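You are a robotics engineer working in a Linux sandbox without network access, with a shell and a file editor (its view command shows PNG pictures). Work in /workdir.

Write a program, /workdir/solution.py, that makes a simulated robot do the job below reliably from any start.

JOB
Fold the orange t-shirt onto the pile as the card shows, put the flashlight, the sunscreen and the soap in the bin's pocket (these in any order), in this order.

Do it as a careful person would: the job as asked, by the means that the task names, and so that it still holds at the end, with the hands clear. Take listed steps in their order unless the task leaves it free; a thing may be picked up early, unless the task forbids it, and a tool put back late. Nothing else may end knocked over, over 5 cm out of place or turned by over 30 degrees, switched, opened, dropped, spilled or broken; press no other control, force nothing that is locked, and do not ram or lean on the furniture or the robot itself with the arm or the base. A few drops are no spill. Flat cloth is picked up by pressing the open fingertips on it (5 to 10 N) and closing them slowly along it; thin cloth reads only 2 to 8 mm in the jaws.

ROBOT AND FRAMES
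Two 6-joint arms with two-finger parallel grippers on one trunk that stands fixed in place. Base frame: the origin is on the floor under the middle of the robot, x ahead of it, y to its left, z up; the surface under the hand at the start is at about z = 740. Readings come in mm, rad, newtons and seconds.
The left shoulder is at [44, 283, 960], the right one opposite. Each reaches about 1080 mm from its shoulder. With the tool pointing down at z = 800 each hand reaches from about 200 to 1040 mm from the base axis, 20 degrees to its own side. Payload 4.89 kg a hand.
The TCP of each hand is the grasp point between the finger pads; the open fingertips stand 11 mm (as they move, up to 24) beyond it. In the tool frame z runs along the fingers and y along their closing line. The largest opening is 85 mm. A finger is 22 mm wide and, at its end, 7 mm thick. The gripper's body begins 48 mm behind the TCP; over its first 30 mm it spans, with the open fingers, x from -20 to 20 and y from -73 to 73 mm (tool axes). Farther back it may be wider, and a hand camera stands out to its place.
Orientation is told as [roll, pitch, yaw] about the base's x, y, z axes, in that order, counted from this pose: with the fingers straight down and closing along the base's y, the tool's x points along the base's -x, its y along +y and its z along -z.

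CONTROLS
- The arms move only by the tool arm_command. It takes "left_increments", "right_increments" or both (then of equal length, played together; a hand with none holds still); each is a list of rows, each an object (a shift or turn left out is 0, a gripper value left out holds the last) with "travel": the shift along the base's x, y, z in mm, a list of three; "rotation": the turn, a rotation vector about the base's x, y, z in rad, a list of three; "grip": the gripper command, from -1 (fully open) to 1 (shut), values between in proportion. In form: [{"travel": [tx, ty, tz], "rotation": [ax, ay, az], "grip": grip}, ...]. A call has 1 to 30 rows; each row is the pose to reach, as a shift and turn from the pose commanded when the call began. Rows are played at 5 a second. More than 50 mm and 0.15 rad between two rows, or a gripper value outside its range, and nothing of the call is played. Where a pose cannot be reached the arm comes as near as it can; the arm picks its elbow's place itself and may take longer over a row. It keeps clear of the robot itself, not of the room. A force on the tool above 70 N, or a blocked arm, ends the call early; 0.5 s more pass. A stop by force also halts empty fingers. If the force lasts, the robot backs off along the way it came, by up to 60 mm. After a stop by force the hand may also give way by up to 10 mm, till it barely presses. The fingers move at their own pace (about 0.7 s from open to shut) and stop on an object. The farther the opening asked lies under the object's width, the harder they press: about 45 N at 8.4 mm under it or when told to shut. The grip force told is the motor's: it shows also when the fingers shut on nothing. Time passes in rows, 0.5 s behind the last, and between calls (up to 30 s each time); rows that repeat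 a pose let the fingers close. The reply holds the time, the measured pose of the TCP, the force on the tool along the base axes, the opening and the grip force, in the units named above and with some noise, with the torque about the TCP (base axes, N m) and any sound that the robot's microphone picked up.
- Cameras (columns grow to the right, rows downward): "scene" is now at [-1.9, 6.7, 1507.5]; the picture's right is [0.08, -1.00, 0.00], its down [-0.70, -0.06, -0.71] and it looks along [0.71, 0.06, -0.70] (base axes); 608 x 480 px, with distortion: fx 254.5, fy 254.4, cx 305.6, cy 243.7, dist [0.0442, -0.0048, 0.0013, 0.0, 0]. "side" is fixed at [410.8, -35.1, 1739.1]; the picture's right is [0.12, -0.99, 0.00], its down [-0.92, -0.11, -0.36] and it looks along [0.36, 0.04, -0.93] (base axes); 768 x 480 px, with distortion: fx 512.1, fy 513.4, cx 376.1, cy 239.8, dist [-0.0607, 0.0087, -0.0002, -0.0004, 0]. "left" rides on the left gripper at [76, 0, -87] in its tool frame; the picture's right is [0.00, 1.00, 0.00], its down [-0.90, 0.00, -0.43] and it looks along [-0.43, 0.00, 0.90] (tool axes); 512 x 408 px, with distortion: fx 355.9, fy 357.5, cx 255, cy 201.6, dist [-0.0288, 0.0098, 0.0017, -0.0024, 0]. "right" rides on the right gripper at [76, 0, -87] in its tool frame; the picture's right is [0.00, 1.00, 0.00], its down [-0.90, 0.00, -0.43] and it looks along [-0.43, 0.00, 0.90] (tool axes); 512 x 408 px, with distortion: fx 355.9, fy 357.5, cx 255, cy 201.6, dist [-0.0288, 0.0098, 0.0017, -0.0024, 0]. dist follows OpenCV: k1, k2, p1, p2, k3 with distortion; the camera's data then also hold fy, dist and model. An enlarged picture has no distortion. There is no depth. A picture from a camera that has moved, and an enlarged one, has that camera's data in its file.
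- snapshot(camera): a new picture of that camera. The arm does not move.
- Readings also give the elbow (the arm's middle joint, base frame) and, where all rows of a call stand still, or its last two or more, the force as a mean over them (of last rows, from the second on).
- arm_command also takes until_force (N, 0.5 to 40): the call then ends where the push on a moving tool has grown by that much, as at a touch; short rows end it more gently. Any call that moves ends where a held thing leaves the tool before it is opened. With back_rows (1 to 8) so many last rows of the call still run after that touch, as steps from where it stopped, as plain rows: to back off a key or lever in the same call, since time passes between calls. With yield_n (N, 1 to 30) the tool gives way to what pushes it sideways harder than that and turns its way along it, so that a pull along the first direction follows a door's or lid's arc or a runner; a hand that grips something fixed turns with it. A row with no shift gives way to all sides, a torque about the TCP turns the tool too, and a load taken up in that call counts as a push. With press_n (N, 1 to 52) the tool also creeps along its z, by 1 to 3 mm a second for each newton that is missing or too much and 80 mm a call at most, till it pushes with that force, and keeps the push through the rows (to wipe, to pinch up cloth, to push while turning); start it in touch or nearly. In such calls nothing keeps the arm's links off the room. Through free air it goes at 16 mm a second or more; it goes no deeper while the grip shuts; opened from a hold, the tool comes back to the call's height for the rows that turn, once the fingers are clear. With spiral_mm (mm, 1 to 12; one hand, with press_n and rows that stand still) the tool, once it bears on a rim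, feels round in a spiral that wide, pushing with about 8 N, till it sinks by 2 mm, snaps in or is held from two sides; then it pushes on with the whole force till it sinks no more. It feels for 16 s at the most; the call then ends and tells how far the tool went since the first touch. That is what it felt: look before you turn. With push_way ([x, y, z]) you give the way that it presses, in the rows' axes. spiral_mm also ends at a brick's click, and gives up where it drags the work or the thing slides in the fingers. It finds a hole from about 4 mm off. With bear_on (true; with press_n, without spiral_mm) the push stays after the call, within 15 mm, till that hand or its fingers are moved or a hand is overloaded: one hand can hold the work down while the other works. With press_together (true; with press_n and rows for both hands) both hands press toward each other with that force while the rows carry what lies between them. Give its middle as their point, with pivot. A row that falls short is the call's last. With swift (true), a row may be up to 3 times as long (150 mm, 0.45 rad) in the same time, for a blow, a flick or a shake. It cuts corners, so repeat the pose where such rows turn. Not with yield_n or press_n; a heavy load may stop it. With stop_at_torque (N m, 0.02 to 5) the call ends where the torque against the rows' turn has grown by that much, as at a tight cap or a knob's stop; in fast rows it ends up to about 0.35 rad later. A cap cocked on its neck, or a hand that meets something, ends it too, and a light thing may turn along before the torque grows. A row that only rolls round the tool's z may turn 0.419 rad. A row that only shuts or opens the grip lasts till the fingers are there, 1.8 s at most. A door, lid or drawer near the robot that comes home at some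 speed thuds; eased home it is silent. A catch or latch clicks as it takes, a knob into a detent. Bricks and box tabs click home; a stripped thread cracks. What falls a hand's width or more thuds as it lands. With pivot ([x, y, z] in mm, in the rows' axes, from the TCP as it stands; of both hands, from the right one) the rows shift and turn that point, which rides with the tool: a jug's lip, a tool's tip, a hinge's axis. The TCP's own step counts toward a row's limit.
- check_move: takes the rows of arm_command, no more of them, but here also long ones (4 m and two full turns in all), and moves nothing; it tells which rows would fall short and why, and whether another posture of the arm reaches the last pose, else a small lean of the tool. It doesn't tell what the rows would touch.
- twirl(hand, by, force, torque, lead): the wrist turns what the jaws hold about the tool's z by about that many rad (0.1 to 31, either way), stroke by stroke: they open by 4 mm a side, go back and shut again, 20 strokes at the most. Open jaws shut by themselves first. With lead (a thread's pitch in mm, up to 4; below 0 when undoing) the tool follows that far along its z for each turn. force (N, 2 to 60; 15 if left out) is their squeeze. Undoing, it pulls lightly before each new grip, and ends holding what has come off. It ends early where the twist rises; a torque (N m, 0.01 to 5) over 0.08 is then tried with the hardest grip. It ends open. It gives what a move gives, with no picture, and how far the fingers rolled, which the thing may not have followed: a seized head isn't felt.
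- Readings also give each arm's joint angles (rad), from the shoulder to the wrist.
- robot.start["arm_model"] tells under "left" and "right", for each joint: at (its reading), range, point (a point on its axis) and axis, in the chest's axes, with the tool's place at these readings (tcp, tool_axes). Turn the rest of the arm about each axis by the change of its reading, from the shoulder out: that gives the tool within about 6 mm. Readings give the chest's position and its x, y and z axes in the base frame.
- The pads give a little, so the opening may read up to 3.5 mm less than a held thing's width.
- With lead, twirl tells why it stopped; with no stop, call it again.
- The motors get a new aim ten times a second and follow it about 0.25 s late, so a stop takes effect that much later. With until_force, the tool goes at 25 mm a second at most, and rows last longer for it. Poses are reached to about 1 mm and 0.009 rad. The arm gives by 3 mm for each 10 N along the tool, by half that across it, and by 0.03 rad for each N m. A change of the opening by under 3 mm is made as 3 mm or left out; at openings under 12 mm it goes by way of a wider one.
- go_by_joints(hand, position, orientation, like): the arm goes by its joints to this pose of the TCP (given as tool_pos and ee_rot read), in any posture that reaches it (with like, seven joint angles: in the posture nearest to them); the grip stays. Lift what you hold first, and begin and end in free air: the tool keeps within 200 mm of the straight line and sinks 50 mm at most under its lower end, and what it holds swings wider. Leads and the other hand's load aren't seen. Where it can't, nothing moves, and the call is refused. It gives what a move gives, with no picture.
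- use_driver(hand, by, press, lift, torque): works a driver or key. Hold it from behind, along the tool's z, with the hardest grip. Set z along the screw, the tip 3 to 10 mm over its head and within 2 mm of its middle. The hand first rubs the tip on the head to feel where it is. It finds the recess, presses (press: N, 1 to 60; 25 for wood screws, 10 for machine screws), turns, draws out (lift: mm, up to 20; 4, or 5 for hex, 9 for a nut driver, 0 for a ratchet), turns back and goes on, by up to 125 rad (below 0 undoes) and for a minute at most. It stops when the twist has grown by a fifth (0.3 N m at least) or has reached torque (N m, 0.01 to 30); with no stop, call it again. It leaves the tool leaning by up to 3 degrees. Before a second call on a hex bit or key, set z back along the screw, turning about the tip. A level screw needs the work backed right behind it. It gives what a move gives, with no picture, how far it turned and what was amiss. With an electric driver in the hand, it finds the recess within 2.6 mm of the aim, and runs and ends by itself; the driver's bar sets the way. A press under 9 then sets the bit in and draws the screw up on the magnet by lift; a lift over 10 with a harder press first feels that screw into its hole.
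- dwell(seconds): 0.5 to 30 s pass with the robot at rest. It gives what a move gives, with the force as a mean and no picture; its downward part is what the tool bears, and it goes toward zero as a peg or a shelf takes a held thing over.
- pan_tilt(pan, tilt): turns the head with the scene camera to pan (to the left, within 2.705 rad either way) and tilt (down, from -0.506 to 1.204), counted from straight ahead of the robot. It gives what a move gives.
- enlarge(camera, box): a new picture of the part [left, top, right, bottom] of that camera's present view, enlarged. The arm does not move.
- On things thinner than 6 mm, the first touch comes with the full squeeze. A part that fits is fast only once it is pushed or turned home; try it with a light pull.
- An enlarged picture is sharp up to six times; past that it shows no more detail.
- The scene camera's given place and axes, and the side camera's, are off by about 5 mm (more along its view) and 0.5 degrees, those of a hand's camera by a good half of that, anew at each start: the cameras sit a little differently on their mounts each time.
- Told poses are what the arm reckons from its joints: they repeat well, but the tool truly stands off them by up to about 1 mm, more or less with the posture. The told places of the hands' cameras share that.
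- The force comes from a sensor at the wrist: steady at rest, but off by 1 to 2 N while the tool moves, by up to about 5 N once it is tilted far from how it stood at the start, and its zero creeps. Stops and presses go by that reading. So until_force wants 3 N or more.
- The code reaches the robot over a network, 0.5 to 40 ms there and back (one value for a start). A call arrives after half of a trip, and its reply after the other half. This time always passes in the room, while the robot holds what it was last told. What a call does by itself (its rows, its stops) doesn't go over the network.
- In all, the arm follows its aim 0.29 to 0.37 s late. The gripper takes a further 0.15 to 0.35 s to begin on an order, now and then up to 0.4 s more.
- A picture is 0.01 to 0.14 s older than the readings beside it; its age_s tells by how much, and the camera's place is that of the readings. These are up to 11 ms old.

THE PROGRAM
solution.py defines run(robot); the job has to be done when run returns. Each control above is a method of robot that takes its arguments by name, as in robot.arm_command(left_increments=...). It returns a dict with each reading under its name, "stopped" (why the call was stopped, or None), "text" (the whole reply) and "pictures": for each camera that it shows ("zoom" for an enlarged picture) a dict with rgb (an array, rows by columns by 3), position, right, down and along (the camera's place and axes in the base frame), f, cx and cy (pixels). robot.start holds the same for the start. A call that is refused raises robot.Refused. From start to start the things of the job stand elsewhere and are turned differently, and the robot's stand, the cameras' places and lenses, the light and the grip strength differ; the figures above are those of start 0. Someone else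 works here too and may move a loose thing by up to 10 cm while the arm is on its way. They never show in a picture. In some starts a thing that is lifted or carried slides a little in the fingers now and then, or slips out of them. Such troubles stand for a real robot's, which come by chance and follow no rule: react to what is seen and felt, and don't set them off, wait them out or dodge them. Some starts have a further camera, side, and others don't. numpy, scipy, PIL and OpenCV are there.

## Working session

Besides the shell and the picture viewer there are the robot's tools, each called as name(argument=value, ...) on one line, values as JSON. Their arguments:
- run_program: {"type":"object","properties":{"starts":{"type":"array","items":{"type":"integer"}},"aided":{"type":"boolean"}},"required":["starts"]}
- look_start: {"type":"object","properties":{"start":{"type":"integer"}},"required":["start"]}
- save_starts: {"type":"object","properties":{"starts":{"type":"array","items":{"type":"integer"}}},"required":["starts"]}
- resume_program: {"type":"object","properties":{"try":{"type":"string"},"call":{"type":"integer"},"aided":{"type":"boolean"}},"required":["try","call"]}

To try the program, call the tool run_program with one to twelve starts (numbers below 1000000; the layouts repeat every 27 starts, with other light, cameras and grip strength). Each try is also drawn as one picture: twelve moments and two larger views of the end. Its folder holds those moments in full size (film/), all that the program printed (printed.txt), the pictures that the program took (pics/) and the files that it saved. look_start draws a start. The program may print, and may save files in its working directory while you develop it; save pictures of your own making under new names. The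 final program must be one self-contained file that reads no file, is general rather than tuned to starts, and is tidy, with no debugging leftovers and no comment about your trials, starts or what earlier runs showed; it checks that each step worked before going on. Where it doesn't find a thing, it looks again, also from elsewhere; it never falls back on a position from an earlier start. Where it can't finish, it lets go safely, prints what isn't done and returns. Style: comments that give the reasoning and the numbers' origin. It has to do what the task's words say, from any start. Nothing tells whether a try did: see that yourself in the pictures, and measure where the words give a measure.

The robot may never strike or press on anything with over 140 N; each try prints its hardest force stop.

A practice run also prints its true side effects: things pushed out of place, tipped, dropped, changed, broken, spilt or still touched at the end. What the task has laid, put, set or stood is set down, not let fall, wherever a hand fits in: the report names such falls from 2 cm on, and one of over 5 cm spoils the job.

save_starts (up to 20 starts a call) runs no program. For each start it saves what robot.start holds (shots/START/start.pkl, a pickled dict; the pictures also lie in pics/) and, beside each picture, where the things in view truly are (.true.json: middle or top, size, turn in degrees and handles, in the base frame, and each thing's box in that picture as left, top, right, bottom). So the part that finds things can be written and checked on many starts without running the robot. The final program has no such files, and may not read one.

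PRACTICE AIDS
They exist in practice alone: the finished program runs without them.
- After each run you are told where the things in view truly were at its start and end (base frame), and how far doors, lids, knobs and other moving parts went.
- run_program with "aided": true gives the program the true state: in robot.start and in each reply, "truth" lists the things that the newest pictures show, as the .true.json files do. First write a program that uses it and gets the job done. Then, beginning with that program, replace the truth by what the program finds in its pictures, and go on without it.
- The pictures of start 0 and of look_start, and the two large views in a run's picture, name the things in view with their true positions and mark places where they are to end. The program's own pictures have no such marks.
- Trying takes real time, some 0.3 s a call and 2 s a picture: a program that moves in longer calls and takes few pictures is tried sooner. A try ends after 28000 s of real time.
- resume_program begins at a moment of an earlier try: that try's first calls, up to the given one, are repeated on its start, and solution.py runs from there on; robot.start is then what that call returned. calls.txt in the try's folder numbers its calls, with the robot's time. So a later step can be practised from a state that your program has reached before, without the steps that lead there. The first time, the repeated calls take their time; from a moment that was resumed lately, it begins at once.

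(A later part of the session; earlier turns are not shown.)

```bash
cd /workdir/dev; cat p3_work.py
```

```text
# ----------------------------------------------------------------------------------------------
# The work place and the moves that handle cloth
# ----------------------------------------------------------------------------------------------

FREE = vec(235.0, 270.0)          # the middle of the free part of the table, left of the bin


class Work:
    def __init__(self, robot):
        self.arms = Arms(robot)
        self.bin = self.pile = None
        self.bulk = {}        # for a hand that holds cloth: the way it leaves the fingers, counted from the yaw

    def survey(self):
        """Finds the table, the bin and the pile, and sets the table's frame."""
        arms = self.arms
        view = View(arms.robot.start["pictures"]["scene"], arms)
        for pan in (0.0, 0.5, -0.5, 1.0, -1.0, None):
            outline = find_pile(view, (-200, -1200), (1300, 1200))
            if outline is not None:
                break
            if pan is None:
                raise Trouble("the pile is nowhere to be seen")
            self.travel({})
            arms.call("pan_tilt", pan=pan, tilt=0.75)
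            view = arms.picture("scene")
        pile = Box.around(outline).middle
        yaw, gap, _ = find_edge(view, pile, angle(pile) + np.radians(np.arange(-40, 40, 1.0)),
                                np.arange(220, 450, 3.0), (-250, 450))
        _, right, _ = find_edge(view, pile, [yaw + np.pi / 2], np.arange(250, 600, 3.0), (-250, 250))
        # The head sees the lower edge of the table's front, which seems 22 mm nearer.
        gap -= 22
        arms.set_frame(arms.to_base([*(pile - gap * heading(yaw) + 160 * perp(heading(yaw))), 0]), yaw)
        arms.wall = TABLE_WIDTH - right - 160
        self.travel({"left": [self.rise("left", 330), self.view_pose("left", (170, 300))],
                     "right": [self.rise("right", 330), self.view_pose("right", (250, -230), 520)]})
        yaw, gap, _ = find_edge(arms.picture("left"), vec(200, 250), np.radians(np.arange(-2, 2.1, 0.25)),
                                np.arange(160, 240, 1.5), (-250, 250))
        for target, height in (((250, -230), 520), ((250, -160), 620), ((170, -200), 620)):
            view = self.look(target, height, "right")
            outline = find_pile(view)
            box = outline is not None and find_bin(view, Box.around(outline).middle)
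            if box:
                break
        else:
            raise Trouble("the bin is nowhere to be seen")
        origin = vec(200, 250) - gap * heading(yaw)
        origin += perp(heading(yaw)) * np.max((box.corners - origin) @ perp(heading(yaw)))
        self.set_bin(Box((box.middle - origin) @ turn2(yaw), box.yaw - yaw, BIN))
        arms.wall -= origin[1]
        arms.set_frame(arms.to_base([*origin, 0]), arms.yaw + yaw)

    def set_bin(self, box):
        """The pile lies in the middle of the bin's large compartment."""
        self.bin, self.pile = box, Box(box.place((53, 0)), box.yaw, PILE)

    def view_pose(self, hand, target, height=620.0, yaw=0.0):
        """A pose from which the hand's camera has the target amid the part of its picture that the
        fingers leave free: that lies 0.34 rad ahead of the tool's axis."""
        for tilt in np.arange(0.06, 0.9, 0.06):
            for way in (0, 0.3, -0.3, 0.6, -0.6, 0.9, -0.9):
                pose = Pose((0, 0, 0), yaw + way, tilt * heading(yaw + way))
                camera = vec(*(target - height * np.tan(tilt + 0.34) * heading(pose.yaw)), height)
                pose.at = camera - pose.axes @ (CAMERA - (0, 0, TIP))
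                if self.arms.reaches(hand, pose.at, pose.yaw, pose.lean):
                    return pose
        raise Trouble("the %s camera cannot see %s" % (hand, target))

    def rise(self, hand, z=130.0):
        """The waypoint that takes a low hand straight up, clear of everything on the table."""
        now = self.arms.aim[hand]
        return self.arms.nearest(hand, now.to(z=max(z, now.at[2])).at, now.yaw, 1.45, np.linalg.norm(now.lean))

    def rest_pose(self, hand):
        """High up in front of its own shoulder, out of the other arm's way."""
        arms = self.arms
        return arms.nearest(hand, (*(arms.foot[hand] + 520 * arms.ahead)[:2], 400), angle(arms.ahead))

    def travel(self, paths):
        """Moves empty hands. One that has no path and holds nothing goes to rest meanwhile."""
        for hand in HANDS:
            if hand not in paths and hand not in self.bulk and dist(self.arms.aim[hand].at, self.rest_pose(hand).at) > 20:
                paths[hand] = [self.rise(hand), self.rest_pose(hand)]
        if paths:
            self.arms.travel(paths)

    def look(self, target, height=620.0, hand="left", yaw=0.0):
        """A view of the target by this hand's camera, with its fingers open."""
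        pose = self.view_pose(hand, vec(*target), height, yaw)
        if dist(self.arms.aim[hand].at, pose.at) > 5:
            self.travel({hand: [(self.rise(hand), 85.0), pose, pose]})
        return self.arms.picture(hand)

    def clear_of_bin(self, pose, opening):
        """Whether the fingers and the camera stay off the bin's rim."""
        points = pose.hull(opening)
        return not np.any((self.bin.clearance(points) < 6) & (points[:, 2] < RIM + 14))

    def pinch_pose(self, hand, place, yaw, opening, slack=0.6, height=0.0):
        """The pose that sets both fingertips on the table round this place, with a yaw near the one
        asked or its reverse, or None. The hand leans only about the line between its fingertips,
        so that both touch."""
        arms = self.arms
        if place[0] < 6:
            return None
        turn, flip, tilt = (a.ravel() for a in np.meshgrid(
            np.linspace(-slack, slack, 13), np.arange(-2, 3) * np.pi, np.arange(-0.8, 0.81, 0.05)))
        yaws = yaw + turn + flip
        way = heading(yaws).T
        # A leaning finger touches with its rear corner, 11 mm from its middle.
        at = np.column_stack([place + way * np.clip(40 * tilt, -8, 8)[:, None], height + 11 * np.abs(np.sin(tilt))])
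        lean = way * tilt[:, None]
        good = arms.reaches(hand, at, yaws, lean) & arms.reaches(hand, at + (0, 0, 70), yaws, lean)
        cost = 1.5 * np.abs(tilt) + np.abs(turn) + 0.1 * np.abs(yaws - angle(place - arms.foot[hand][:2]))
        for k in [k for k in np.argsort(cost) if good[k]][:150]:
            pose = Pose(at[k], yaws[k], lean[k])
            if self.clear_of_bin(pose, opening) and (OTHER[hand] not in self.bulk
                                                     or min(arms.room(hand, pose.moved(dz=dz)) for dz in (0, 70)) > 0):
                return pose
        return None

    def touch(self, hand, pose, deeper):
        """Goes down from over this pose till the fingers bear on something. Returns the pose that
        presses a little deeper: the arm gives 0.3 mm for each newton."""
        if not self.arms.go(hand, pose.moved(dz=-14), until_force=4):
            raise Trouble("the fingers met nothing")
        return self.arms.aim[hand].moved(dz=-deeper)

    def pinch(self, poses, opening, inward, above=12.0):
        """Presses the open fingertips of each hand on the cloth, with about 6 N, and shuts them
        along it. inward is the way from there into the cloth."""
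        arms = self.arms
        for deeper in (1.3, 1.8, 2.3):
            self.travel({h: [(self.rise(h, 70), opening), (pose.moved(dz=70), opening),
                             (pose.moved(dz=above), opening, 200)] for h, pose in poses.items()})
            pressed = {h: self.touch(h, pose, deeper) for h, pose in poses.items()}
            # The fingers grow longer as they shut, and the hand rises with them.
            rise = 0.8 * (TIP - tip_length(opening))
            arms.play({h: [(pose.moved(dz=rise), 0.0)] for h, pose in pressed.items()})
            self.bulk.update({h: angle(inward) - pose.yaw for h, pose in poses.items()})
            # A hand that is left empty tries again, farther in and a little harder.
            poses = {h: pose.moved(*(9 * inward)) for h, pose in poses.items() if not self.holds(h)}
            if not poses:
                break
        self.check_hold()

    def tip_pose(self, hand, tip, inward):
        return self.pinch_pose(hand, tip + 17 * inward, angle(inward), 40.0, 1.2)

    def pinch_tip(self, hand, tip, inward, above=12.0):
        pose = self.tip_pose(hand, tip, inward)
        if pose is None:
            raise Trouble("the %s hand cannot get at the shirt" % hand)
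        self.pinch({hand: pose}, 40.0, inward, above)

    def holds(self, hand):
        """Cloth reads 1.6 mm or more in the jaws, and empty jaws up to 0.4."""
        return self.arms.opening(hand) > 0.8

    def check_hold(self):
        for hand in self.bulk:
            if not self.holds(hand):
                raise Trouble("the %s hand has no hold of the shirt" % hand)

    def carry(self, waypoints, speed):
        """Moves the hands that hold the cloth. Each waypoint gives a pose for each of them."""
        stopped = self.arms.move({h: [point[h] for point in waypoints] for h in waypoints[0]}, speed)
        if stopped:
            raise Trouble("the move was stopped: %s" % stopped)
        self.check_hold()

    def let_go(self, hands, away=(0.0, 0.0)):
        """Opens just enough to free the cloth, and fully once the fingers have drawn off it."""
        arms = self.arms
        arms.move({h: [(arms.aim[h], 26.0), (arms.aim[h].moved(*away, 20), 26.0), (arms.aim[h].moved(*away, 45), 50.0)]
                   for h in hands})
        for hand in hands:
            self.bulk.pop(hand, None)

    def yaw_for(self, hand, way):
        """The yaw at which the held cloth leaves the fingers towards this heading."""
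        plane = angle(self.arms.aim[hand].at - self.arms.foot[hand])
        return plane + np.clip(wrap(way - self.bulk[hand] - plane), -2.5, 2.5)

    def press_paths(self, hand, places, yaws, slack, height):
        """Lists of poses that keep both open fingertips on the cloth along these places, with these
        yaws or their reverse, give or take slack; the most upright first."""
        turn, flip, tilt = (a.ravel() for a in np.meshgrid(
            np.linspace(-slack, slack, 21), np.arange(-3, 4) * np.pi, np.arange(-0.8, 0.81, 0.1)))
        yaws = yaws + (turn + flip)[:, None]
        lean = tilt[:, None, None] * np.moveaxis(heading(yaws), 0, -1)
        z = height + 11 * np.abs(np.sin(tilt)) - (TIP - tip_length(85.0)) * np.cos(tilt)
        at = np.concatenate([np.broadcast_to(places, lean.shape), np.broadcast_to(z[:, None, None], (*yaws.shape, 1))], -1)
        good = (self.arms.reaches(hand, at, yaws, lean) & self.arms.reaches(hand, at + (0, 0, 65), yaws, lean)).all(1)
        cost = np.abs(tilt) + 0.2 * np.abs(turn) + 0.05 * np.abs(yaws.mean(1) + 0.5 * SIDE[hand])
        paths = ([Pose(*pose) for pose in zip(at[k], yaws[k], lean[k])] for k in np.argsort(cost) if good[k])
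        return list(itertools.islice((path for path in paths if self.clear_of_bin(path[-1], 85.0)), 120))

    def slide(self, frames, spots=((0, 0),), slack=np.pi / 2, height=0.0):
        """Slides the cloth from the first of these frames through the others. The open fingertips
        press on it at one or two spots of the frame, side by side across it give or take slack. Cloth
        holds on the pads and on itself better than on what it lies on, so it follows as one piece.
        Returns False, without moving, if the hands cannot go that way."""
        arms = self.arms
        steps = [a.towards(b, s) for a, b in zip(frames, frames[1:]) for s in np.linspace(0, 1, 5)]
        yaws = np.array([step.yaw for step in steps])

        def ways(hand, spot):
            return self.press_paths(hand, [step.place(spot) for step in steps], yaws, slack, height)

        if len(spots) == 2:
            options = ({"right": right, "left": left}
                       for right, left in itertools.product(ways("right", spots[0])[:16], ways("left", spots[1])[::2])
                       if all(arms.room("left", left[k].moved(dz=a), right[k].moved(dz=b)) > 8
                              for k, a, b in ((0, 22, 0), (0, 0, 0), (0, 65, 65), (-1, 0, 0))))
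        else:
            options = ({hand: path} for hand in HANDS for path in ways(hand, spots[0]))
        paths = next(options, None)
        if paths is None:
            return False
        self.travel({h: [(self.rise(h), 85.0), path[0].moved(dz=65), (path[0].moved(dz=22), 85.0, 200)]
                     for h, path in paths.items()})
        for hand, path in paths.items():
            dz = self.touch(hand, path[0], 2.2).at[2] - path[0].at[2]
            paths[hand] = [pose.moved(dz=dz) for pose in (*path, path[-1], path[-1].moved(dz=40))]
        arms.move(paths, 130)
        return True

    def find_shirt(self):
        """The shirt, wherever it lies: seen whole if that can be."""
        seen = []
        for hand, target in (("left", FREE), ("right", self.pile.middle), ("left", (80, 100))):
            try:
                seen.append(Cloth(self.look(target, hand=hand), 10))
            except Trouble:
                continue
            if seen[-1].whole:
                break
        if not seen:
            raise Trouble("the shirt is nowhere to be seen")
        return max(seen, key=lambda cloth: cloth.area)

    def pinch_inside(self, cloth):
        """Pinches the shirt well inside its outline, with the left hand if that reaches. Only the upper
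        layers are caught, so that a folded shirt falls open. On the pile, the shoulder that is needed
        lies at the far right. Returns the hand."""
        inner = cloth.inner(45)[::20]
        for hand, place in itertools.product(HANDS, inner[np.argsort(inner @ vec(-1, 0.5))]):
            height = (PILE_TOP + 8) * (self.pile.clearance(place) < -10)
            # Seen from the front, what lies on the pile seems some 20 mm farther off.
            pose = self.pinch_pose(hand, place - (0.4 * height, 0), 0.0, 40.0, 1.2, height)
            if pose:
                self.pinch({hand: pose}, 40.0, vec(-1, 0), above=35)
                return hand
        raise Trouble("no hand can get at the shirt")

    def put_down(self):
        """Lays down whatever the hands hold of the shirt on the free part of the table."""
        arms = self.arms
        holding = [hand for hand in self.bulk if self.holds(hand)]
        keep = ["left"] if "left" in holding else holding
        if set(self.bulk) - set(keep):
            self.let_go(set(self.bulk) - set(keep))
        for hand in keep:
            self.travel({})
            yaw = arms.aim[hand].yaw
            path = [self.rise(hand, 300), *[arms.nearest(hand, (x, FREE[1], z), yaw) for x, z in ((200, 480), (330, 50))]]
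            arms.go(hand, *path, speed=BRISK)
            self.let_go([hand])

    def recover(self):
        """After a mishap, frees the hands: gently if that can be."""
        try:
            self.put_down()
        except Trouble:
            self.let_go(list(self.bulk) or HANDS)
```

```bash
cd /workdir/dev; sed -n 1,260p p4_shirt.py
```

```text
# ----------------------------------------------------------------------------------------------
# The shirt
# ----------------------------------------------------------------------------------------------

HOLD = 124.0                      # between two hands on the edge of the folded shirt
PATIENCE = 1300.0                 # seconds after which the shirt is given up; an attempt takes 250
LANE = 130.0                      # y of the shirt's middle where both hands work on it, next to the bin
SPLAY = 0.75                      # rad by which the fingers of two such hands point inward


class Folding(Work):
    def hang(self, place, span, line=np.pi / 2, lean=0.0, inward=0.0):
        """Poses of two hands that hold corners of the shirt span apart along the heading line, the
        right one at this place or as near it as both arms reach. The cloth leaves each hand
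        towards the other, turned by inward towards the far side."""
        arms = self.arms
        yaws = {"right": self.yaw_for("right", line - inward), "left": self.yaw_for("left", line - np.pi + inward)}
        for back in range(0, 300, 10):
            right = vec(*place) - (back * np.sign(place[0]), 0, 0)
            places = {"right": right, "left": right + (*(span * heading(line)), 0)}
            poses = arms.poses(places, yaws, {h: lean * unit((places[h] - arms.foot[h])[:2]) for h in HANDS})
            if poses:
                return poses
        raise Trouble("the arms cannot hold the shirt there")

    def lifted(self):
        return {h: self.rise(h, self.arms.aim[h].at[2] + 90) for h in HANDS}

    def first_tip(self, cloth, state):
        """Where to take the shirt first. A shoulder is best: the point farthest from it is then a
        corner of the hem. On a heap, the tip that sticks out most is the best guess."""
        frame, outline = cloth.lie(), cloth.outline
        # The left shoulder of a shirt that lies face down brings the print towards the robot.
        side = -1 if cloth.print_shows else 1
        if frame:
            score = -np.linalg.norm(outline - frame.place((NECK, 72 * side)), axis=1)
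        elif state == "spread":
            score = outline @ vec(1, 0.4 * side)
        else:
            score = (np.linalg.norm(outline - cloth.points.mean(0), axis=1) - 0.3 * np.maximum(outline[:, 0] - 330, 0)
                     - np.maximum(70 - self.bin.clearance(outline), 0))
        return cloth.tip(score - 3 * np.maximum(25 - outline[:, 0], 0))

    def take_lowest(self):
        """Hangs the shirt from the left hand, and takes its lowest point with the right one."""
        arms = self.arms
        # It is 490 mm long then. That point lands where the right hand reaches well, and the rest is
        # laid out from there in a line.
        land, way = vec(40, 40), unit(vec(0.45, 0.9))
        now, yaw = arms.aim["left"], self.yaw_for("left", angle(-way))
        path = [arms.nearest("left", (*(land + s * way), z), yaw, 0.9)
                for s, z in ((0, 490), (0, 490), (40, 450), (170, 330), (310, 200), (440, 60))]
        up = arms.nearest("left", (*(0.7 * now.at[:2] + 0.3 * land), 300), now.yaw)
        self.travel({})
        self.carry([{"left": pose} for pose in (up, *path)], BRISK)
        for _ in range(4):
            cloth = Cloth(self.look((130, 120), 430, "right", 0.6))
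            tip, inward = cloth.tip(np.linalg.norm(cloth.outline - arms.aim["left"].at[:2], axis=1))
            if tip[0] > 10 and self.bin.clearance(tip) > 25 and self.tip_pose("right", tip, inward):
                return self.pinch_tip("right", tip, inward)
            # The point lies at the bin, over the table's edge or too far left: drag it from there.
            further = vec(75, 35, 0) if tip[1] < 70 else vec(70, -70, 0)
            self.carry([{"left": arms.nearest("left", arms.aim["left"].at + further, yaw)}] * 2, 150)
        raise Trouble("the right hand cannot get at the shirt")

    def lay_diagonal(self):
        """Lays the shirt, which hangs between both hands, down away from the robot, so that what hung
        lowest lies nearest. The left hand lets go. Returns a frame from the right hand along that line."""
        arms = self.arms
        span, line = dist(arms.aim["left"].at, arms.aim["right"].at) + 10, 1.35
        path = [self.hang((x, 40, z), span, line, lean) for x, z, lean in
                ((50, 290, 0.2), (50, 290, 0.2), (90, 220, 0.3), (170, 140, 0.5), (250, 70, 0.7))]
        self.carry([self.lifted(), *[self.hang((100, 20, 340), span)] * 3], BRISK)
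        self.carry(path, 300)
        self.carry([{"left": arms.aim["left"].moved(dx=30, dz=-45)}], 225)
        self.let_go(["left"])
        return Box(arms.aim["right"].at[:2], line)

    def take_hem(self, state):
        """Gets a corner of the hem into each hand. state tells what the shirt last was: a "heap",
        "spread" with its collar at the far end, or "folded"."""
        cloth = self.find_shirt()
        tip = self.first_tip(cloth, state)
        if state != "folded" and self.tip_pose("left", *tip):
            self.pinch_tip("left", *tip, above=30)
        elif self.pinch_inside(cloth) == "right":
            raise Trouble("the shirt lay out of the left hand's reach")
        for _ in range(4):
            self.take_lowest()
            frame = self.lay_diagonal()
            cloth = Cloth(self.look((230, 320), 640))
            along, depth = frame.local(cloth.outline).T
            # Folded along a diagonal the shirt is a triangle, whose apex is nearer to the hem's end of it.
            if depth.max() > 150 and along[np.argmax(depth)] < 0.48 * along.max():
                return self.pinch_tip("left", *cloth.tip(depth - 0.42 * along))
            # So the left hand had the hem, and the collar lies 0.38 rad off the diagonal from there. The
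            # shoulder that is needed is on one side of it or the other, by the face that is up.
            bearing = np.arctan2(depth, along.max() - along) - (0.27 if cloth.print_shows else 0.49)
            tip = cloth.tip(-along - 2000 * np.abs(bearing) - 3 * np.maximum(25 - cloth.outline[:, 0], 0))
            self.carry([{"right": self.arms.aim["right"].to(z=35)}], 225)
            self.let_go(["right"])
            self.pinch_tip("left", *tip, above=30)
        raise Trouble("the hem is not to be found")

    def lay_out(self):
        """Lays the shirt, which both hands hold by the hem, flat on the table with the hem nearest."""
        arms = self.arms
        span = 255.0          # the hem, less the corners in the fingers and a little slack
        self.carry([self.lifted(), *[self.hang((100, 70, 470), span - 10, lean=0.3, inward=0.8)] * 4], BRISK)
        # The collar lands far off; the hands then sink and draw back, so that the cloth is pulled
        # smooth as it settles. The hem ends up hanging over the table's edge.
        far = self.hang((320, 50, 430), span, 1.3, inward=0.8)
        x = far["right"].at[0]
        self.carry([far] * 5, 225)
        self.carry([self.hang((max(x - back, -110), y, z), span, line, inward=0.8) for back, y, z, line in
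                    ((5, 52, 385, 1.3), (40, 60, 345, 1.33), (130, 76, 255, 1.42), (230, 82, 160, 1.5),
                     (320, 82, 80, 1.57), (390, 82, 15, 1.57))], 225)
        self.let_go(HANDS)
        # Towed by the collar, all of it comes on the table, whose edge combs the hem out. It trails
        # straight only if it is towed by its middle line.
        cloth = Cloth(self.look((230, 230)))
        collar = cloth.body([-0.25, -0.05], start=120)[0].place((NECK - 22, 0))
        inner = cloth.inner(10)
        start = inner[np.argmin(np.linalg.norm(inner - collar, axis=1))]
        # The sleeve and the fingers beside it need 270 mm next to the bin. The shirt ends up a little
        # aslant, which leaves its hem nearer to the right arm.
        y = max(245, 270 - self.bin.clearance((340, 0))) + 20
        if not any(self.slide([Box(start), Box((x, y), 0.1)], slack=0.1) for x in (450, 438, 425)):
            raise Trouble("no hand can tow the shirt")

    def spread(self, state):
        """Spreads the shirt face down. Returns how it then looks, and its frame."""
        self.take_hem(state)
        # A shirt that is much narrower than its 304 mm has a pleat; less is asked of each new try.
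        for width in (284, 270, 255):
            self.lay_out()
            cloth = Cloth(self.look(FREE))
            rough = cloth.lie()
            if cloth.print_shows or not rough or abs(rough.yaw) > 0.6:
                raise Trouble("the shirt does not lie face down with its hem nearest")
            frame, inside = cloth.body([-0.2, 0.0, 0.2])
            # A hem's corner that is turned in does no harm, as the sides are to be folded anyway. A
            # shoulder that is narrower than 120 mm has its sleeve tucked under it.
            kept = np.abs(SEAMS[:, 1]) < HALF_FOLDED
            waist, shoulders = ([cloth.edge(frame, vec(0, side), along) for side in (1, -1)] for along in (70, 375))
            if (np.mean(np.abs(inside) < 15) > 0.82 and np.mean(np.abs(inside[kept]) < 22) > 0.85
                    and sum(waist) > width and min(shoulders) > 120):
                return cloth, frame
            for hand in HANDS:
                self.pinch_tip(hand, *cloth.tip(cloth.outline @ heading(frame.yaw + SIDE[hand] * 0.75 * np.pi)))
        raise Trouble("the shirt does not lie flat")

    def plan_turn(self, moves, frame, skew):
        """moves: hand -> the places from and to which it is to turn the side of the cloth. The first
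        of them pinches with a yaw that is off by skew, and comes square on the way. Returns the poses
        of the pinch and of the way from there, or None if the hands cannot do that."""
        arms = self.arms
        skews = dict(zip(moves, (skew, 0.0)))
        poses = {h: self.pinch_pose(h, start, frame.yaw + skews[h], 30.0, 0.3) for h, (start, _) in moves.items()}
        if None in poses.values():
            return None
        plan = [arms.poses({h: pose.at for h, pose in poses.items()}, {h: pose.yaw for h, pose in poses.items()},
                           {h: pose.lean for h, pose in poses.items()}, True)]
        for step in zip(*[arc(dist(*move), 11.0) for move in moves.values()]):
            if plan[-1]:
                places = {h: vec(*(poses[h].at[:2] + s * (end - start)), z) for (h, (start, end)), (s, z) in zip(moves.items(), step)}
                plan.append(arms.poses(places, {h: poses[h].yaw - step[0][0] * skews[h] for h in moves},
                                       {h: pose.lean for h, pose in plan[-1].items()}))
        return plan if plan[-1] and max(np.linalg.norm(pose.lean) for pose in plan[-1].values()) < 0.9 else None

    def turn_in(self, moves, frame):
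        """Turns the side of the cloth over at one or two points, each given as the places from and
        to. Returns False, without moving, if the hands cannot do that. At the hem's left corner the
        right hand reaches farther if it pinches along the corner's diagonal."""
        ways = ([(("right", "left"), 0.0), (("left", "right"), 0.0), (("right", "left"), 0.55)] if len(moves) == 2
                else [(("left",), 0.0), (("right",), 0.0)])
        for hands, skew in ways:
            plan = self.plan_turn(dict(zip(hands, moves)), frame, skew)
            if plan:
                inward = unit(moves[0][1] - moves[0][0])
                self.pinch(plan[0], 30.0, inward)
                self.carry(plan[1:], 150)
                self.let_go(hands, 6 * inward)
                return True
        return False

    def fold_side(self, cloth, frame, side, least):
        """Turns in what lies at least so far beyond the fold's line on this side. Returns whether there
        was any."""
        def move(along, shift=0.0):
            out = cloth.edge(frame, vec(0, side), along) - 14
            return frame.place((along, side * out)), frame.place((along + shift, side * min(2 * HALF_FOLDED - out, out - 25)))

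        stations = np.arange(16, 410, 8.0)
        out = np.array([cloth.edge(frame, vec(0, side), along) for along in stations]) - HALF_FOLDED
        sleeve = np.argmax(out - 0.8 * np.maximum(np.abs(stations - 305) - 10, 0))
        try:
            if out[0] > 30 and out[sleeve] > 30:
                if not self.turn_in([move(stations[0]), move(stations[sleeve])], frame):
                    # With one hand, the hem's corner goes first and folds on a slant, 20 mm up the
                    # shirt, so that it does not drag the sleeve; the sleeve then straightens the fold.
                    self.turn_in([move(stations[0], 12)], frame)
                    self.turn_in([move(stations[sleeve], 8)], frame)
            elif out.max() > least:
                self.turn_in([move(stations[np.argmax(ndimage.uniform_filter1d(np.maximum(out, 0), 3))])], frame)
        except Trouble as trouble:
            print("folding a side:", trouble)
            self.let_go(list(self.bulk))
        return out.max() > least

    def find_body(self, frame, folded):
        """Looks at the shirt, which lies in about this frame with these sides folded in. Returns how it
        looks, and its frame."""
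        cloth = Cloth(self.look(frame.place((LENGTH / 2, -50 * sum(folded)))), 5)
        frame, inside = cloth.body(frame.yaw + vec(-0.08, 0.08), folded)
        if np.mean(np.abs(inside) < 20) < 0.6:
            raise Trouble("the shirt has lost its shape")
        return cloth, frame

    def fold_in(self, cloth, frame, sides):
        """Folds these sides till nothing is left beyond their lines, or no more is gained. Returns how
        the shirt then looks, and its frame."""
        for least in (14, 14, 18, 24, 30):
            if not any(self.fold_side(cloth, frame, side, least) for side in sides):
                return cloth, frame
            cloth, frame = self.find_body(frame, sides)
        raise Trouble("the sides will not stay in")

    def fold_sides(self, cloth, frame):
        """Folds the sides and sleeves in. Returns the strip that is left."""
        # The fingers need 30 mm between the right sleeve and the bin.
        room = self.bin.clearance(cloth.outline).min()
        if room < 24:
            goal = Box(frame.middle + (0, 8), frame.yaw + (42 - room) / 330)
            self.slide([frame, goal], [(310, 0)])
            cloth, frame = self.find_body(goal, [])
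        frame = self.fold_in(cloth, frame, [-1])[1]
        # That makes room to slide the shirt towards the bin, where both hands reach its left side.
        goal = Box((22, LANE - 8))
        for _ in range(3):
            if self.slide([frame, goal], [(44, -60), (330, -20)]):
                break
            # The right hand does not reach the hem, so the left one swings that nearer, round the collar.
            swung = Box(frame.middle - (0, 70), frame.yaw + 70 / NECK)
            self.slide([frame, swung], [(60, -40)])
            frame = self.find_body(swung, [-1])[1]
        else:
            raise Trouble("the hands cannot slide the shirt towards the bin")
        cloth, frame = self.fold_in(*self.find_body(goal, [-1]), [1, -1])
        strip = Box.around(cloth.outline, frame.yaw)
        if np.any(np.abs(strip.size - (LENGTH, PILE[1])) > (22, 20)):
            raise Trouble("with its sides in, the shirt measures %s" % strip.size.round())
        return strip

    def overhang(self, box, over, turn, spot, height):
        """Slides the cloth, turning it by this much, till its near end juts out over the table's
        edge. Returns its rectangle and the middle of that end, as if it did not droop."""
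        length = box.size[0]
        for askew in (0.1, 0.15, 0.2):
            goal = Box((length / 2 - over, LANE + 15 * bool(turn)), box.yaw + turn - wrap(box.yaw + turn, np.pi))
```

```bash
cd /workdir/dev; sed -n 260,480p p4_shirt.py
```

```text
            goal = Box((length / 2 - over, LANE + 15 * bool(turn)), box.yaw + turn - wrap(box.yaw + turn, np.pi))
            # While it turns, its corners need 150 mm all round. A hand that has to lean cannot turn.
            clear = Box((170, 165), box.yaw)
            way = [box, clear, Box(clear.middle, goal.yaw), goal] if turn else [box, goal]
            if not any(all(self.slide(leg, [spot], height=height) for leg in legs) for legs in ([way], [way[:2], way[1:]])):
                break
            cloth = Cloth(self.look(goal.middle, 340 + 0.55 * length), 8)
            box, turn = Box.around(cloth.outline), 0.0
            box = Box(box.place(((box.size[0] - length) / 2, 0)), box.yaw, (length, box.size[1]))
            if abs(length / 2 - box.middle[0] - over) < 10 and abs(box.yaw) < askew:
                left, right = (cloth.edge(box, vec(0, side), over + 15 - length / 2) for side in (1, -1))
                return box, box.place((-length / 2, (left - right) / 2))
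        raise Trouble("the shirt will not slide to the table's edge")

    def pair(self, place, z, way, pitch, dip=0.0, lead=0.0):
        """Poses of both hands at the corners of an end of the folded shirt, which leaves them along
        the heading way and falls by pitch. The fingers lie in the cloth's plane and point inward,
        which keeps the wrists apart and off the trunk. The left hand leads the right one by the vector
        lead. A place out of reach is drawn in."""
        along = vec(*(np.cos(pitch) * heading(way)), -np.sin(pitch))
        left = vec(*perp(heading(way)), 0)
        ideal = {}
        for hand in HANDS:
            out = SIDE[hand] * np.cos(dip) * left + np.sin(dip) * np.cross(along, left)
            fingers, closing = np.cos(SPLAY) * along - np.sin(SPLAY) * out, np.cross(out, along)
            ideal[hand] = Pose.of(vec(0, 0, 0), np.column_stack([np.cross(closing, fingers), closing, fingers]),
                                  way + SIDE[hand] * np.pi / 2)
        for back in range(0, 100, 6):
            poses = self.arms.poses({h: vec(place[0] - back, place[1], z) + SIDE[h] * (HOLD * left + lead) / 2 for h in HANDS},
                                    {h: ideal[h].yaw for h in HANDS}, {h: ideal[h].lean for h in HANDS})
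            if poses:
                return poses
        raise Trouble("the arms cannot hold the shirt at %s" % place.round())

    def bite(self, end, way):
        """Takes the overhanging end with both hands, one finger under it and one over it: unlike a
        pinch, that gets all layers. way is the heading of the cloth. Returns how deep they hold."""
        # The corners of the lower fingers reach 8 mm beyond their tips, and keep 5 mm off the table.
        depth = -13 - end[0] - HOLD / 2 * abs(np.sin(way))

        def lower_tips(along, z, opening, pitch=0.3):
            place = end + along * heading(way)
            poses = self.pair(place + 0.22 * opening * heading(way), z + 0.4 * opening, way, pitch, 0.35)
            for hand, pose in poses.items():
                tip = pose.axes @ (0, opening / 2 * SIDE[hand], tip_length(opening) - TIP)
                pose.at = vec(*(place + SIDE[hand] * HOLD / 2 * perp(heading(way))), z) - tip
            return poses

        # The lower fingers come down beyond the end, go under it and lift it level. The hands sink
        # as they shut, so that those fingers stay where they are.
        above = lower_tips(-18, 80, 85.0, 0.9)
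        self.travel({h: [(self.rise(h), 85.0), above[h]] for h in HANDS})
        steps = [(lower_tips(along, z, opening), opening, speed) for along, z, opening, speed in
                 ((-22, -60, 85.0, 200), (depth - 4, -60, 85.0, 200), (depth - 2, -28, 72.0, 80),
                  (depth - 1, -14, 56.0, 40), (depth, -4, 40.0, 25), (depth, 2, 24.0, 25))]
        if self.arms.move({h: [(poses[h], opening, speed) for poses, opening, speed in steps] for h in HANDS}):
            raise Trouble("the hands met something at the table's edge")
        self.arms.move({h: [(self.arms.aim[h], 0.0)] for h in HANDS})
        self.bulk = {h: way - self.arms.aim[h].yaw for h in HANDS}
        self.check_hold()
        return depth

    def lay_end(self, place, z, way, sweep):
        """Lets go of a bitten end. It stands up between the fingers, and the near ones tip it over."""
        arms = self.arms
        path = [self.pair(place + ahead * heading(way), z + dz, way, 1.8) for ahead, dz in ((sweep, 6), (sweep + 6, 50))]
        arms.move({h: [(arms.aim[h], 26.0), (path[0][h], 26.0, 120), path[1][h]] for h in HANDS})
        self.bulk = {}

    def fold_in_half(self, strip):
        """Folds the hem up to the shoulders. Returns the packet."""
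        strip, hem = self.overhang(strip, 42.0, 0.0, (-70, 0), 0.0)
        way, ahead, length = strip.yaw, heading(strip.yaw), strip.size[0]
        depth = self.bite(hem, way)
        hem += depth * ahead
        # The hem is to end level with the collar's points; it slides on by 26 mm as it is let go.
        short, height, sweep = 26 + depth, 30.0, 42.0
        reach = length - short - depth

        # The right hand may not reach the shoulders; the strip is then drawn back as far as is needed.
        def within_reach(pull):
            place = hem + (reach + sweep + 5 - pull) * ahead + (0, 20 - HOLD / 2)
            return self.arms.leaning("right", (*place, 24), -np.pi / 2, 0.85)

        start = hem - next((pull for pull in range(0, 150, 10) if within_reach(pull)), 150) * ahead
        rising = [self.pair(start + s * reach * ahead, max(z, 50), way, 1.1) for s, z in arc(reach, 20.0)[1:4]]
        self.carry([self.pair(hem - 10 * ahead, 35, way, 0.8), self.pair(start + 15 * ahead, 50, way, 1.1), *rising], 200)

        # Any slack at one hand has turned the strip on the way. With the hem upright, both hand
        # cameras see where the collar has come to lie.
        frame = Box(start + reach / 2 * ahead, way)
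        top = frame.place(np.mean([self.collar_end(self.arms.picture(h), frame) for h in HANDS], 0))
        way = angle(top - start)
        goal = top - short * heading(way)
        self.carry([self.pair(frame.middle + (2 * s - 1) * (goal - frame.middle), z, way, 0.6 + 1.3 * s)
                    for s, z in arc(reach, height)[4:]], 200)
        self.lay_end(goal, height, way, sweep)
        packet = Box.around(Cloth(self.look(goal - 60 * ahead, 450), 10).outline, way)
        if np.any(np.abs(packet.size - PILE) > 22):
            raise Trouble("the folded shirt measures %s" % packet.size.round())
        return packet

    @staticmethod
    def collar_end(view, frame):
        """The middle of the strip's far end, in a frame on the line along which it is being folded.
        The upright half hides what lies within 90 mm of that line."""
        plan = Plan(view, frame.middle - 330, frame.middle + 330, 5.0)
        local = frame.local(plan.xy)
        mask = largest(opened(plan.sample(Tints(view.rgb).orange.astype(np.float32)) > 0.5) & (local[..., 0] > 90))
        if mask.sum() < 1000:
            raise Trouble("the collar is not in view")
        along, across = local[mask].T
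        end = along.max()
        return end, np.percentile(across[(along < end - 35) & (along > end - 75)], (1, 99)).mean()

    def lay_on_pile(self, packet):
        """Lays the packet on the pile, turned over. It is carried by its open end: hung from its
        fold, the sides would unroll."""
        outline = find_pile(self.look(self.pile.middle, 450))
        if outline is None:
            raise Trouble("the pile is not in view")
        self.pile = pile = Box(Box.around(outline).middle, Box.around(outline, self.bin.yaw).yaw, PILE)
        packet, end = self.overhang(packet, 58.0, np.pi, (0, 0), 10.0)
        length, way = packet.size[0], packet.yaw
        hanging = length - self.bite(end, way)
        # Up round its fold, over to the pile's near edge, and down round the fold again.
        fold = packet.place((length / 2, 0))
        path = [self.pair(fold - hanging * np.cos(a) * heading(way), hanging * np.sin(a) + lift, way, a + 0.1)
                for a, lift in ((0.6, 10), (1.0, 15), (1.4, 85))]
        self.carry(path, 200)
        ahead, x = heading(pile.yaw), -length / 2 - 55
        self.carry([self.pair(pile.place((x + 12, 0)), PILE_TOP + hanging + 110, pile.yaw, np.pi / 2)] * 4, 200)
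        # After an uneven bite it hangs askew, which only the head's camera sees while the hands hold.
        # One hand then leads the other: by 2/3 of the offset to swing it straight, were it stiff, and
        # by all of it as it is.
        aside = hanging_offset(self.arms.close_up((*pile.middle, PILE_TOP)), pile, x + 12)
        lead, near = np.clip(1 - aside, -15, 15), pile.place((x, -2 - 0.2 * aside))

        def holding(place, z, along):
            return self.pair(place, PILE_TOP + z, pile.yaw, 1.5 + 0.4 * along, lead=lead * unit((*(along * ahead), 1 - along)))

        # Centred on the pile, its fold lies this far back. It lies some 8 mm shorter than on the table,
        # and 3 mm more are seen, as the fold is round.
        goal = (PILE[0] - length + 8) / 2 + 3
        # Any lower, the hands would press it on the pile, and that would slide along with it.
        height = 42.0
        for _ in range(3):
            # It is laid short, with the fold hanging over the pile's edge, and then towed on, which
            # also draws it flat.
            self.carry([holding(near + 12 * ahead, hanging + 45, 0.0)] * 2, 200)
            self.carry([holding(near + hanging * along * ahead, height + (hanging - height) * up, along)
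                        for along, up in ((0.06, 1.02), (0.3, 0.84), (0.62, 0.58), (0.87, 0.24), (1, 0))], 150)
            tow = 0.0
            for _ in range(5):
                behind = fold_setback(self.arms.close_up((*pile.middle, PILE_TOP)), pile) - goal
                if behind > -4 or tow > 45:
                    break
                # A fold that droops seems farther out than it is.
                tow += min(-behind, 4 - 0.6 * behind)
                self.carry([holding(near + (hanging + tow) * ahead, height, 1.0)] * 2, 60)
            if behind < 8:
                return self.lay_end(near + (hanging + tow) * ahead, PILE_TOP + height, pile.yaw, 45.0)
            near -= (behind + 8 - tow) * ahead
            self.carry([holding(near + 0.6 * hanging * ahead, 0.75 * hanging, 0.5)], 150)
        raise Trouble("the shirt will not lie on the pile's edge")

    def is_neat(self):
        """Whether the shirt lies on the pile as the job asks: its size and edges within 25 mm of the
        pile's, less 4 mm for what the pictures may miss, and nothing sticking out by over 15 mm."""
        views = [self.look(self.pile.middle, height, "left", yaw) for height, yaw in ((450, 0.0), (300, -0.9), (300, 0.5))]
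        cloth = Cloth(views[0], PILE_TOP + 12)
        outline = self.pile.local(cloth.outline)
        out = np.array([-outline.min(0), outline.max(0)]) - PILE / 2
        # The fold and the sides are straight, so that their middles count too.
        middles = [cloth.edge(self.pile, way, 0.0) - half for way, half in
                   ((vec(-1, 0), PILE[0] / 2), (vec(0, 1), PILE[1] / 2), (vec(0, -1), PILE[1] / 2))]
        # With the collar on top and at the far end, the print lies 30 mm short of the middle.
        if not cloth.print_shows or dist(self.pile.local(cloth.print.mean(0)), (-30, 0)) > 35:
            return False
        usual, top = np.percentile(relief(views, self.pile), (50, 95))
        # What is narrower than 50 mm and reaches beyond the rest sticks out.
        rest = Box.around(cloth.plan.outline(opened(cloth.mask, 25)), self.pile.yaw)
        return (rest.clearance(cloth.outline).max() <= 15 + 4
                and max(np.abs(out).max(), -min(middles), np.abs(out.sum(0)).max(), top - usual) <= 25 - 4)

    def fold_shirt(self):
        """Folds the shirt onto the pile, from the beginning again if a step fails or the result is not
        neat. Returns whether it is neat in the end."""
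        state = "heap"
        while self.arms.reply["t"] < PATIENCE:
            try:
                state, flat = "heap", state
                flat = self.spread(flat)
                state = "spread"
                strip = self.fold_sides(*flat)
                state = "folded"
                self.lay_on_pile(self.fold_in_half(strip))
                if self.is_neat():
                    return True
                # Late in the day, a near miss is better than what another attempt may leave.
                if self.arms.reply["t"] > 0.6 * PATIENCE:
                    break
                print("the shirt on the pile is not neat enough; folding it again")
            except Trouble as trouble:
                print("%s; starting again" % trouble)
                state = "heap" if self.bulk else state
                self.recover()
            if self.arms.reply["t"] > PATIENCE:
                break
        return False


def arc(length, end_height):
    """The path on which an edge is turned over onto a place length away: the part of the way, and
    the height. It is flatter than a half circle, so that the cloth under it is never pulled."""
    return [((1 - np.cos(a)) / 2, end_height * (1 - np.cos(a)) / 2 + 0.4 * length * np.sin(a))
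            for a in np.linspace(0, np.pi, 9)[1:]]
```

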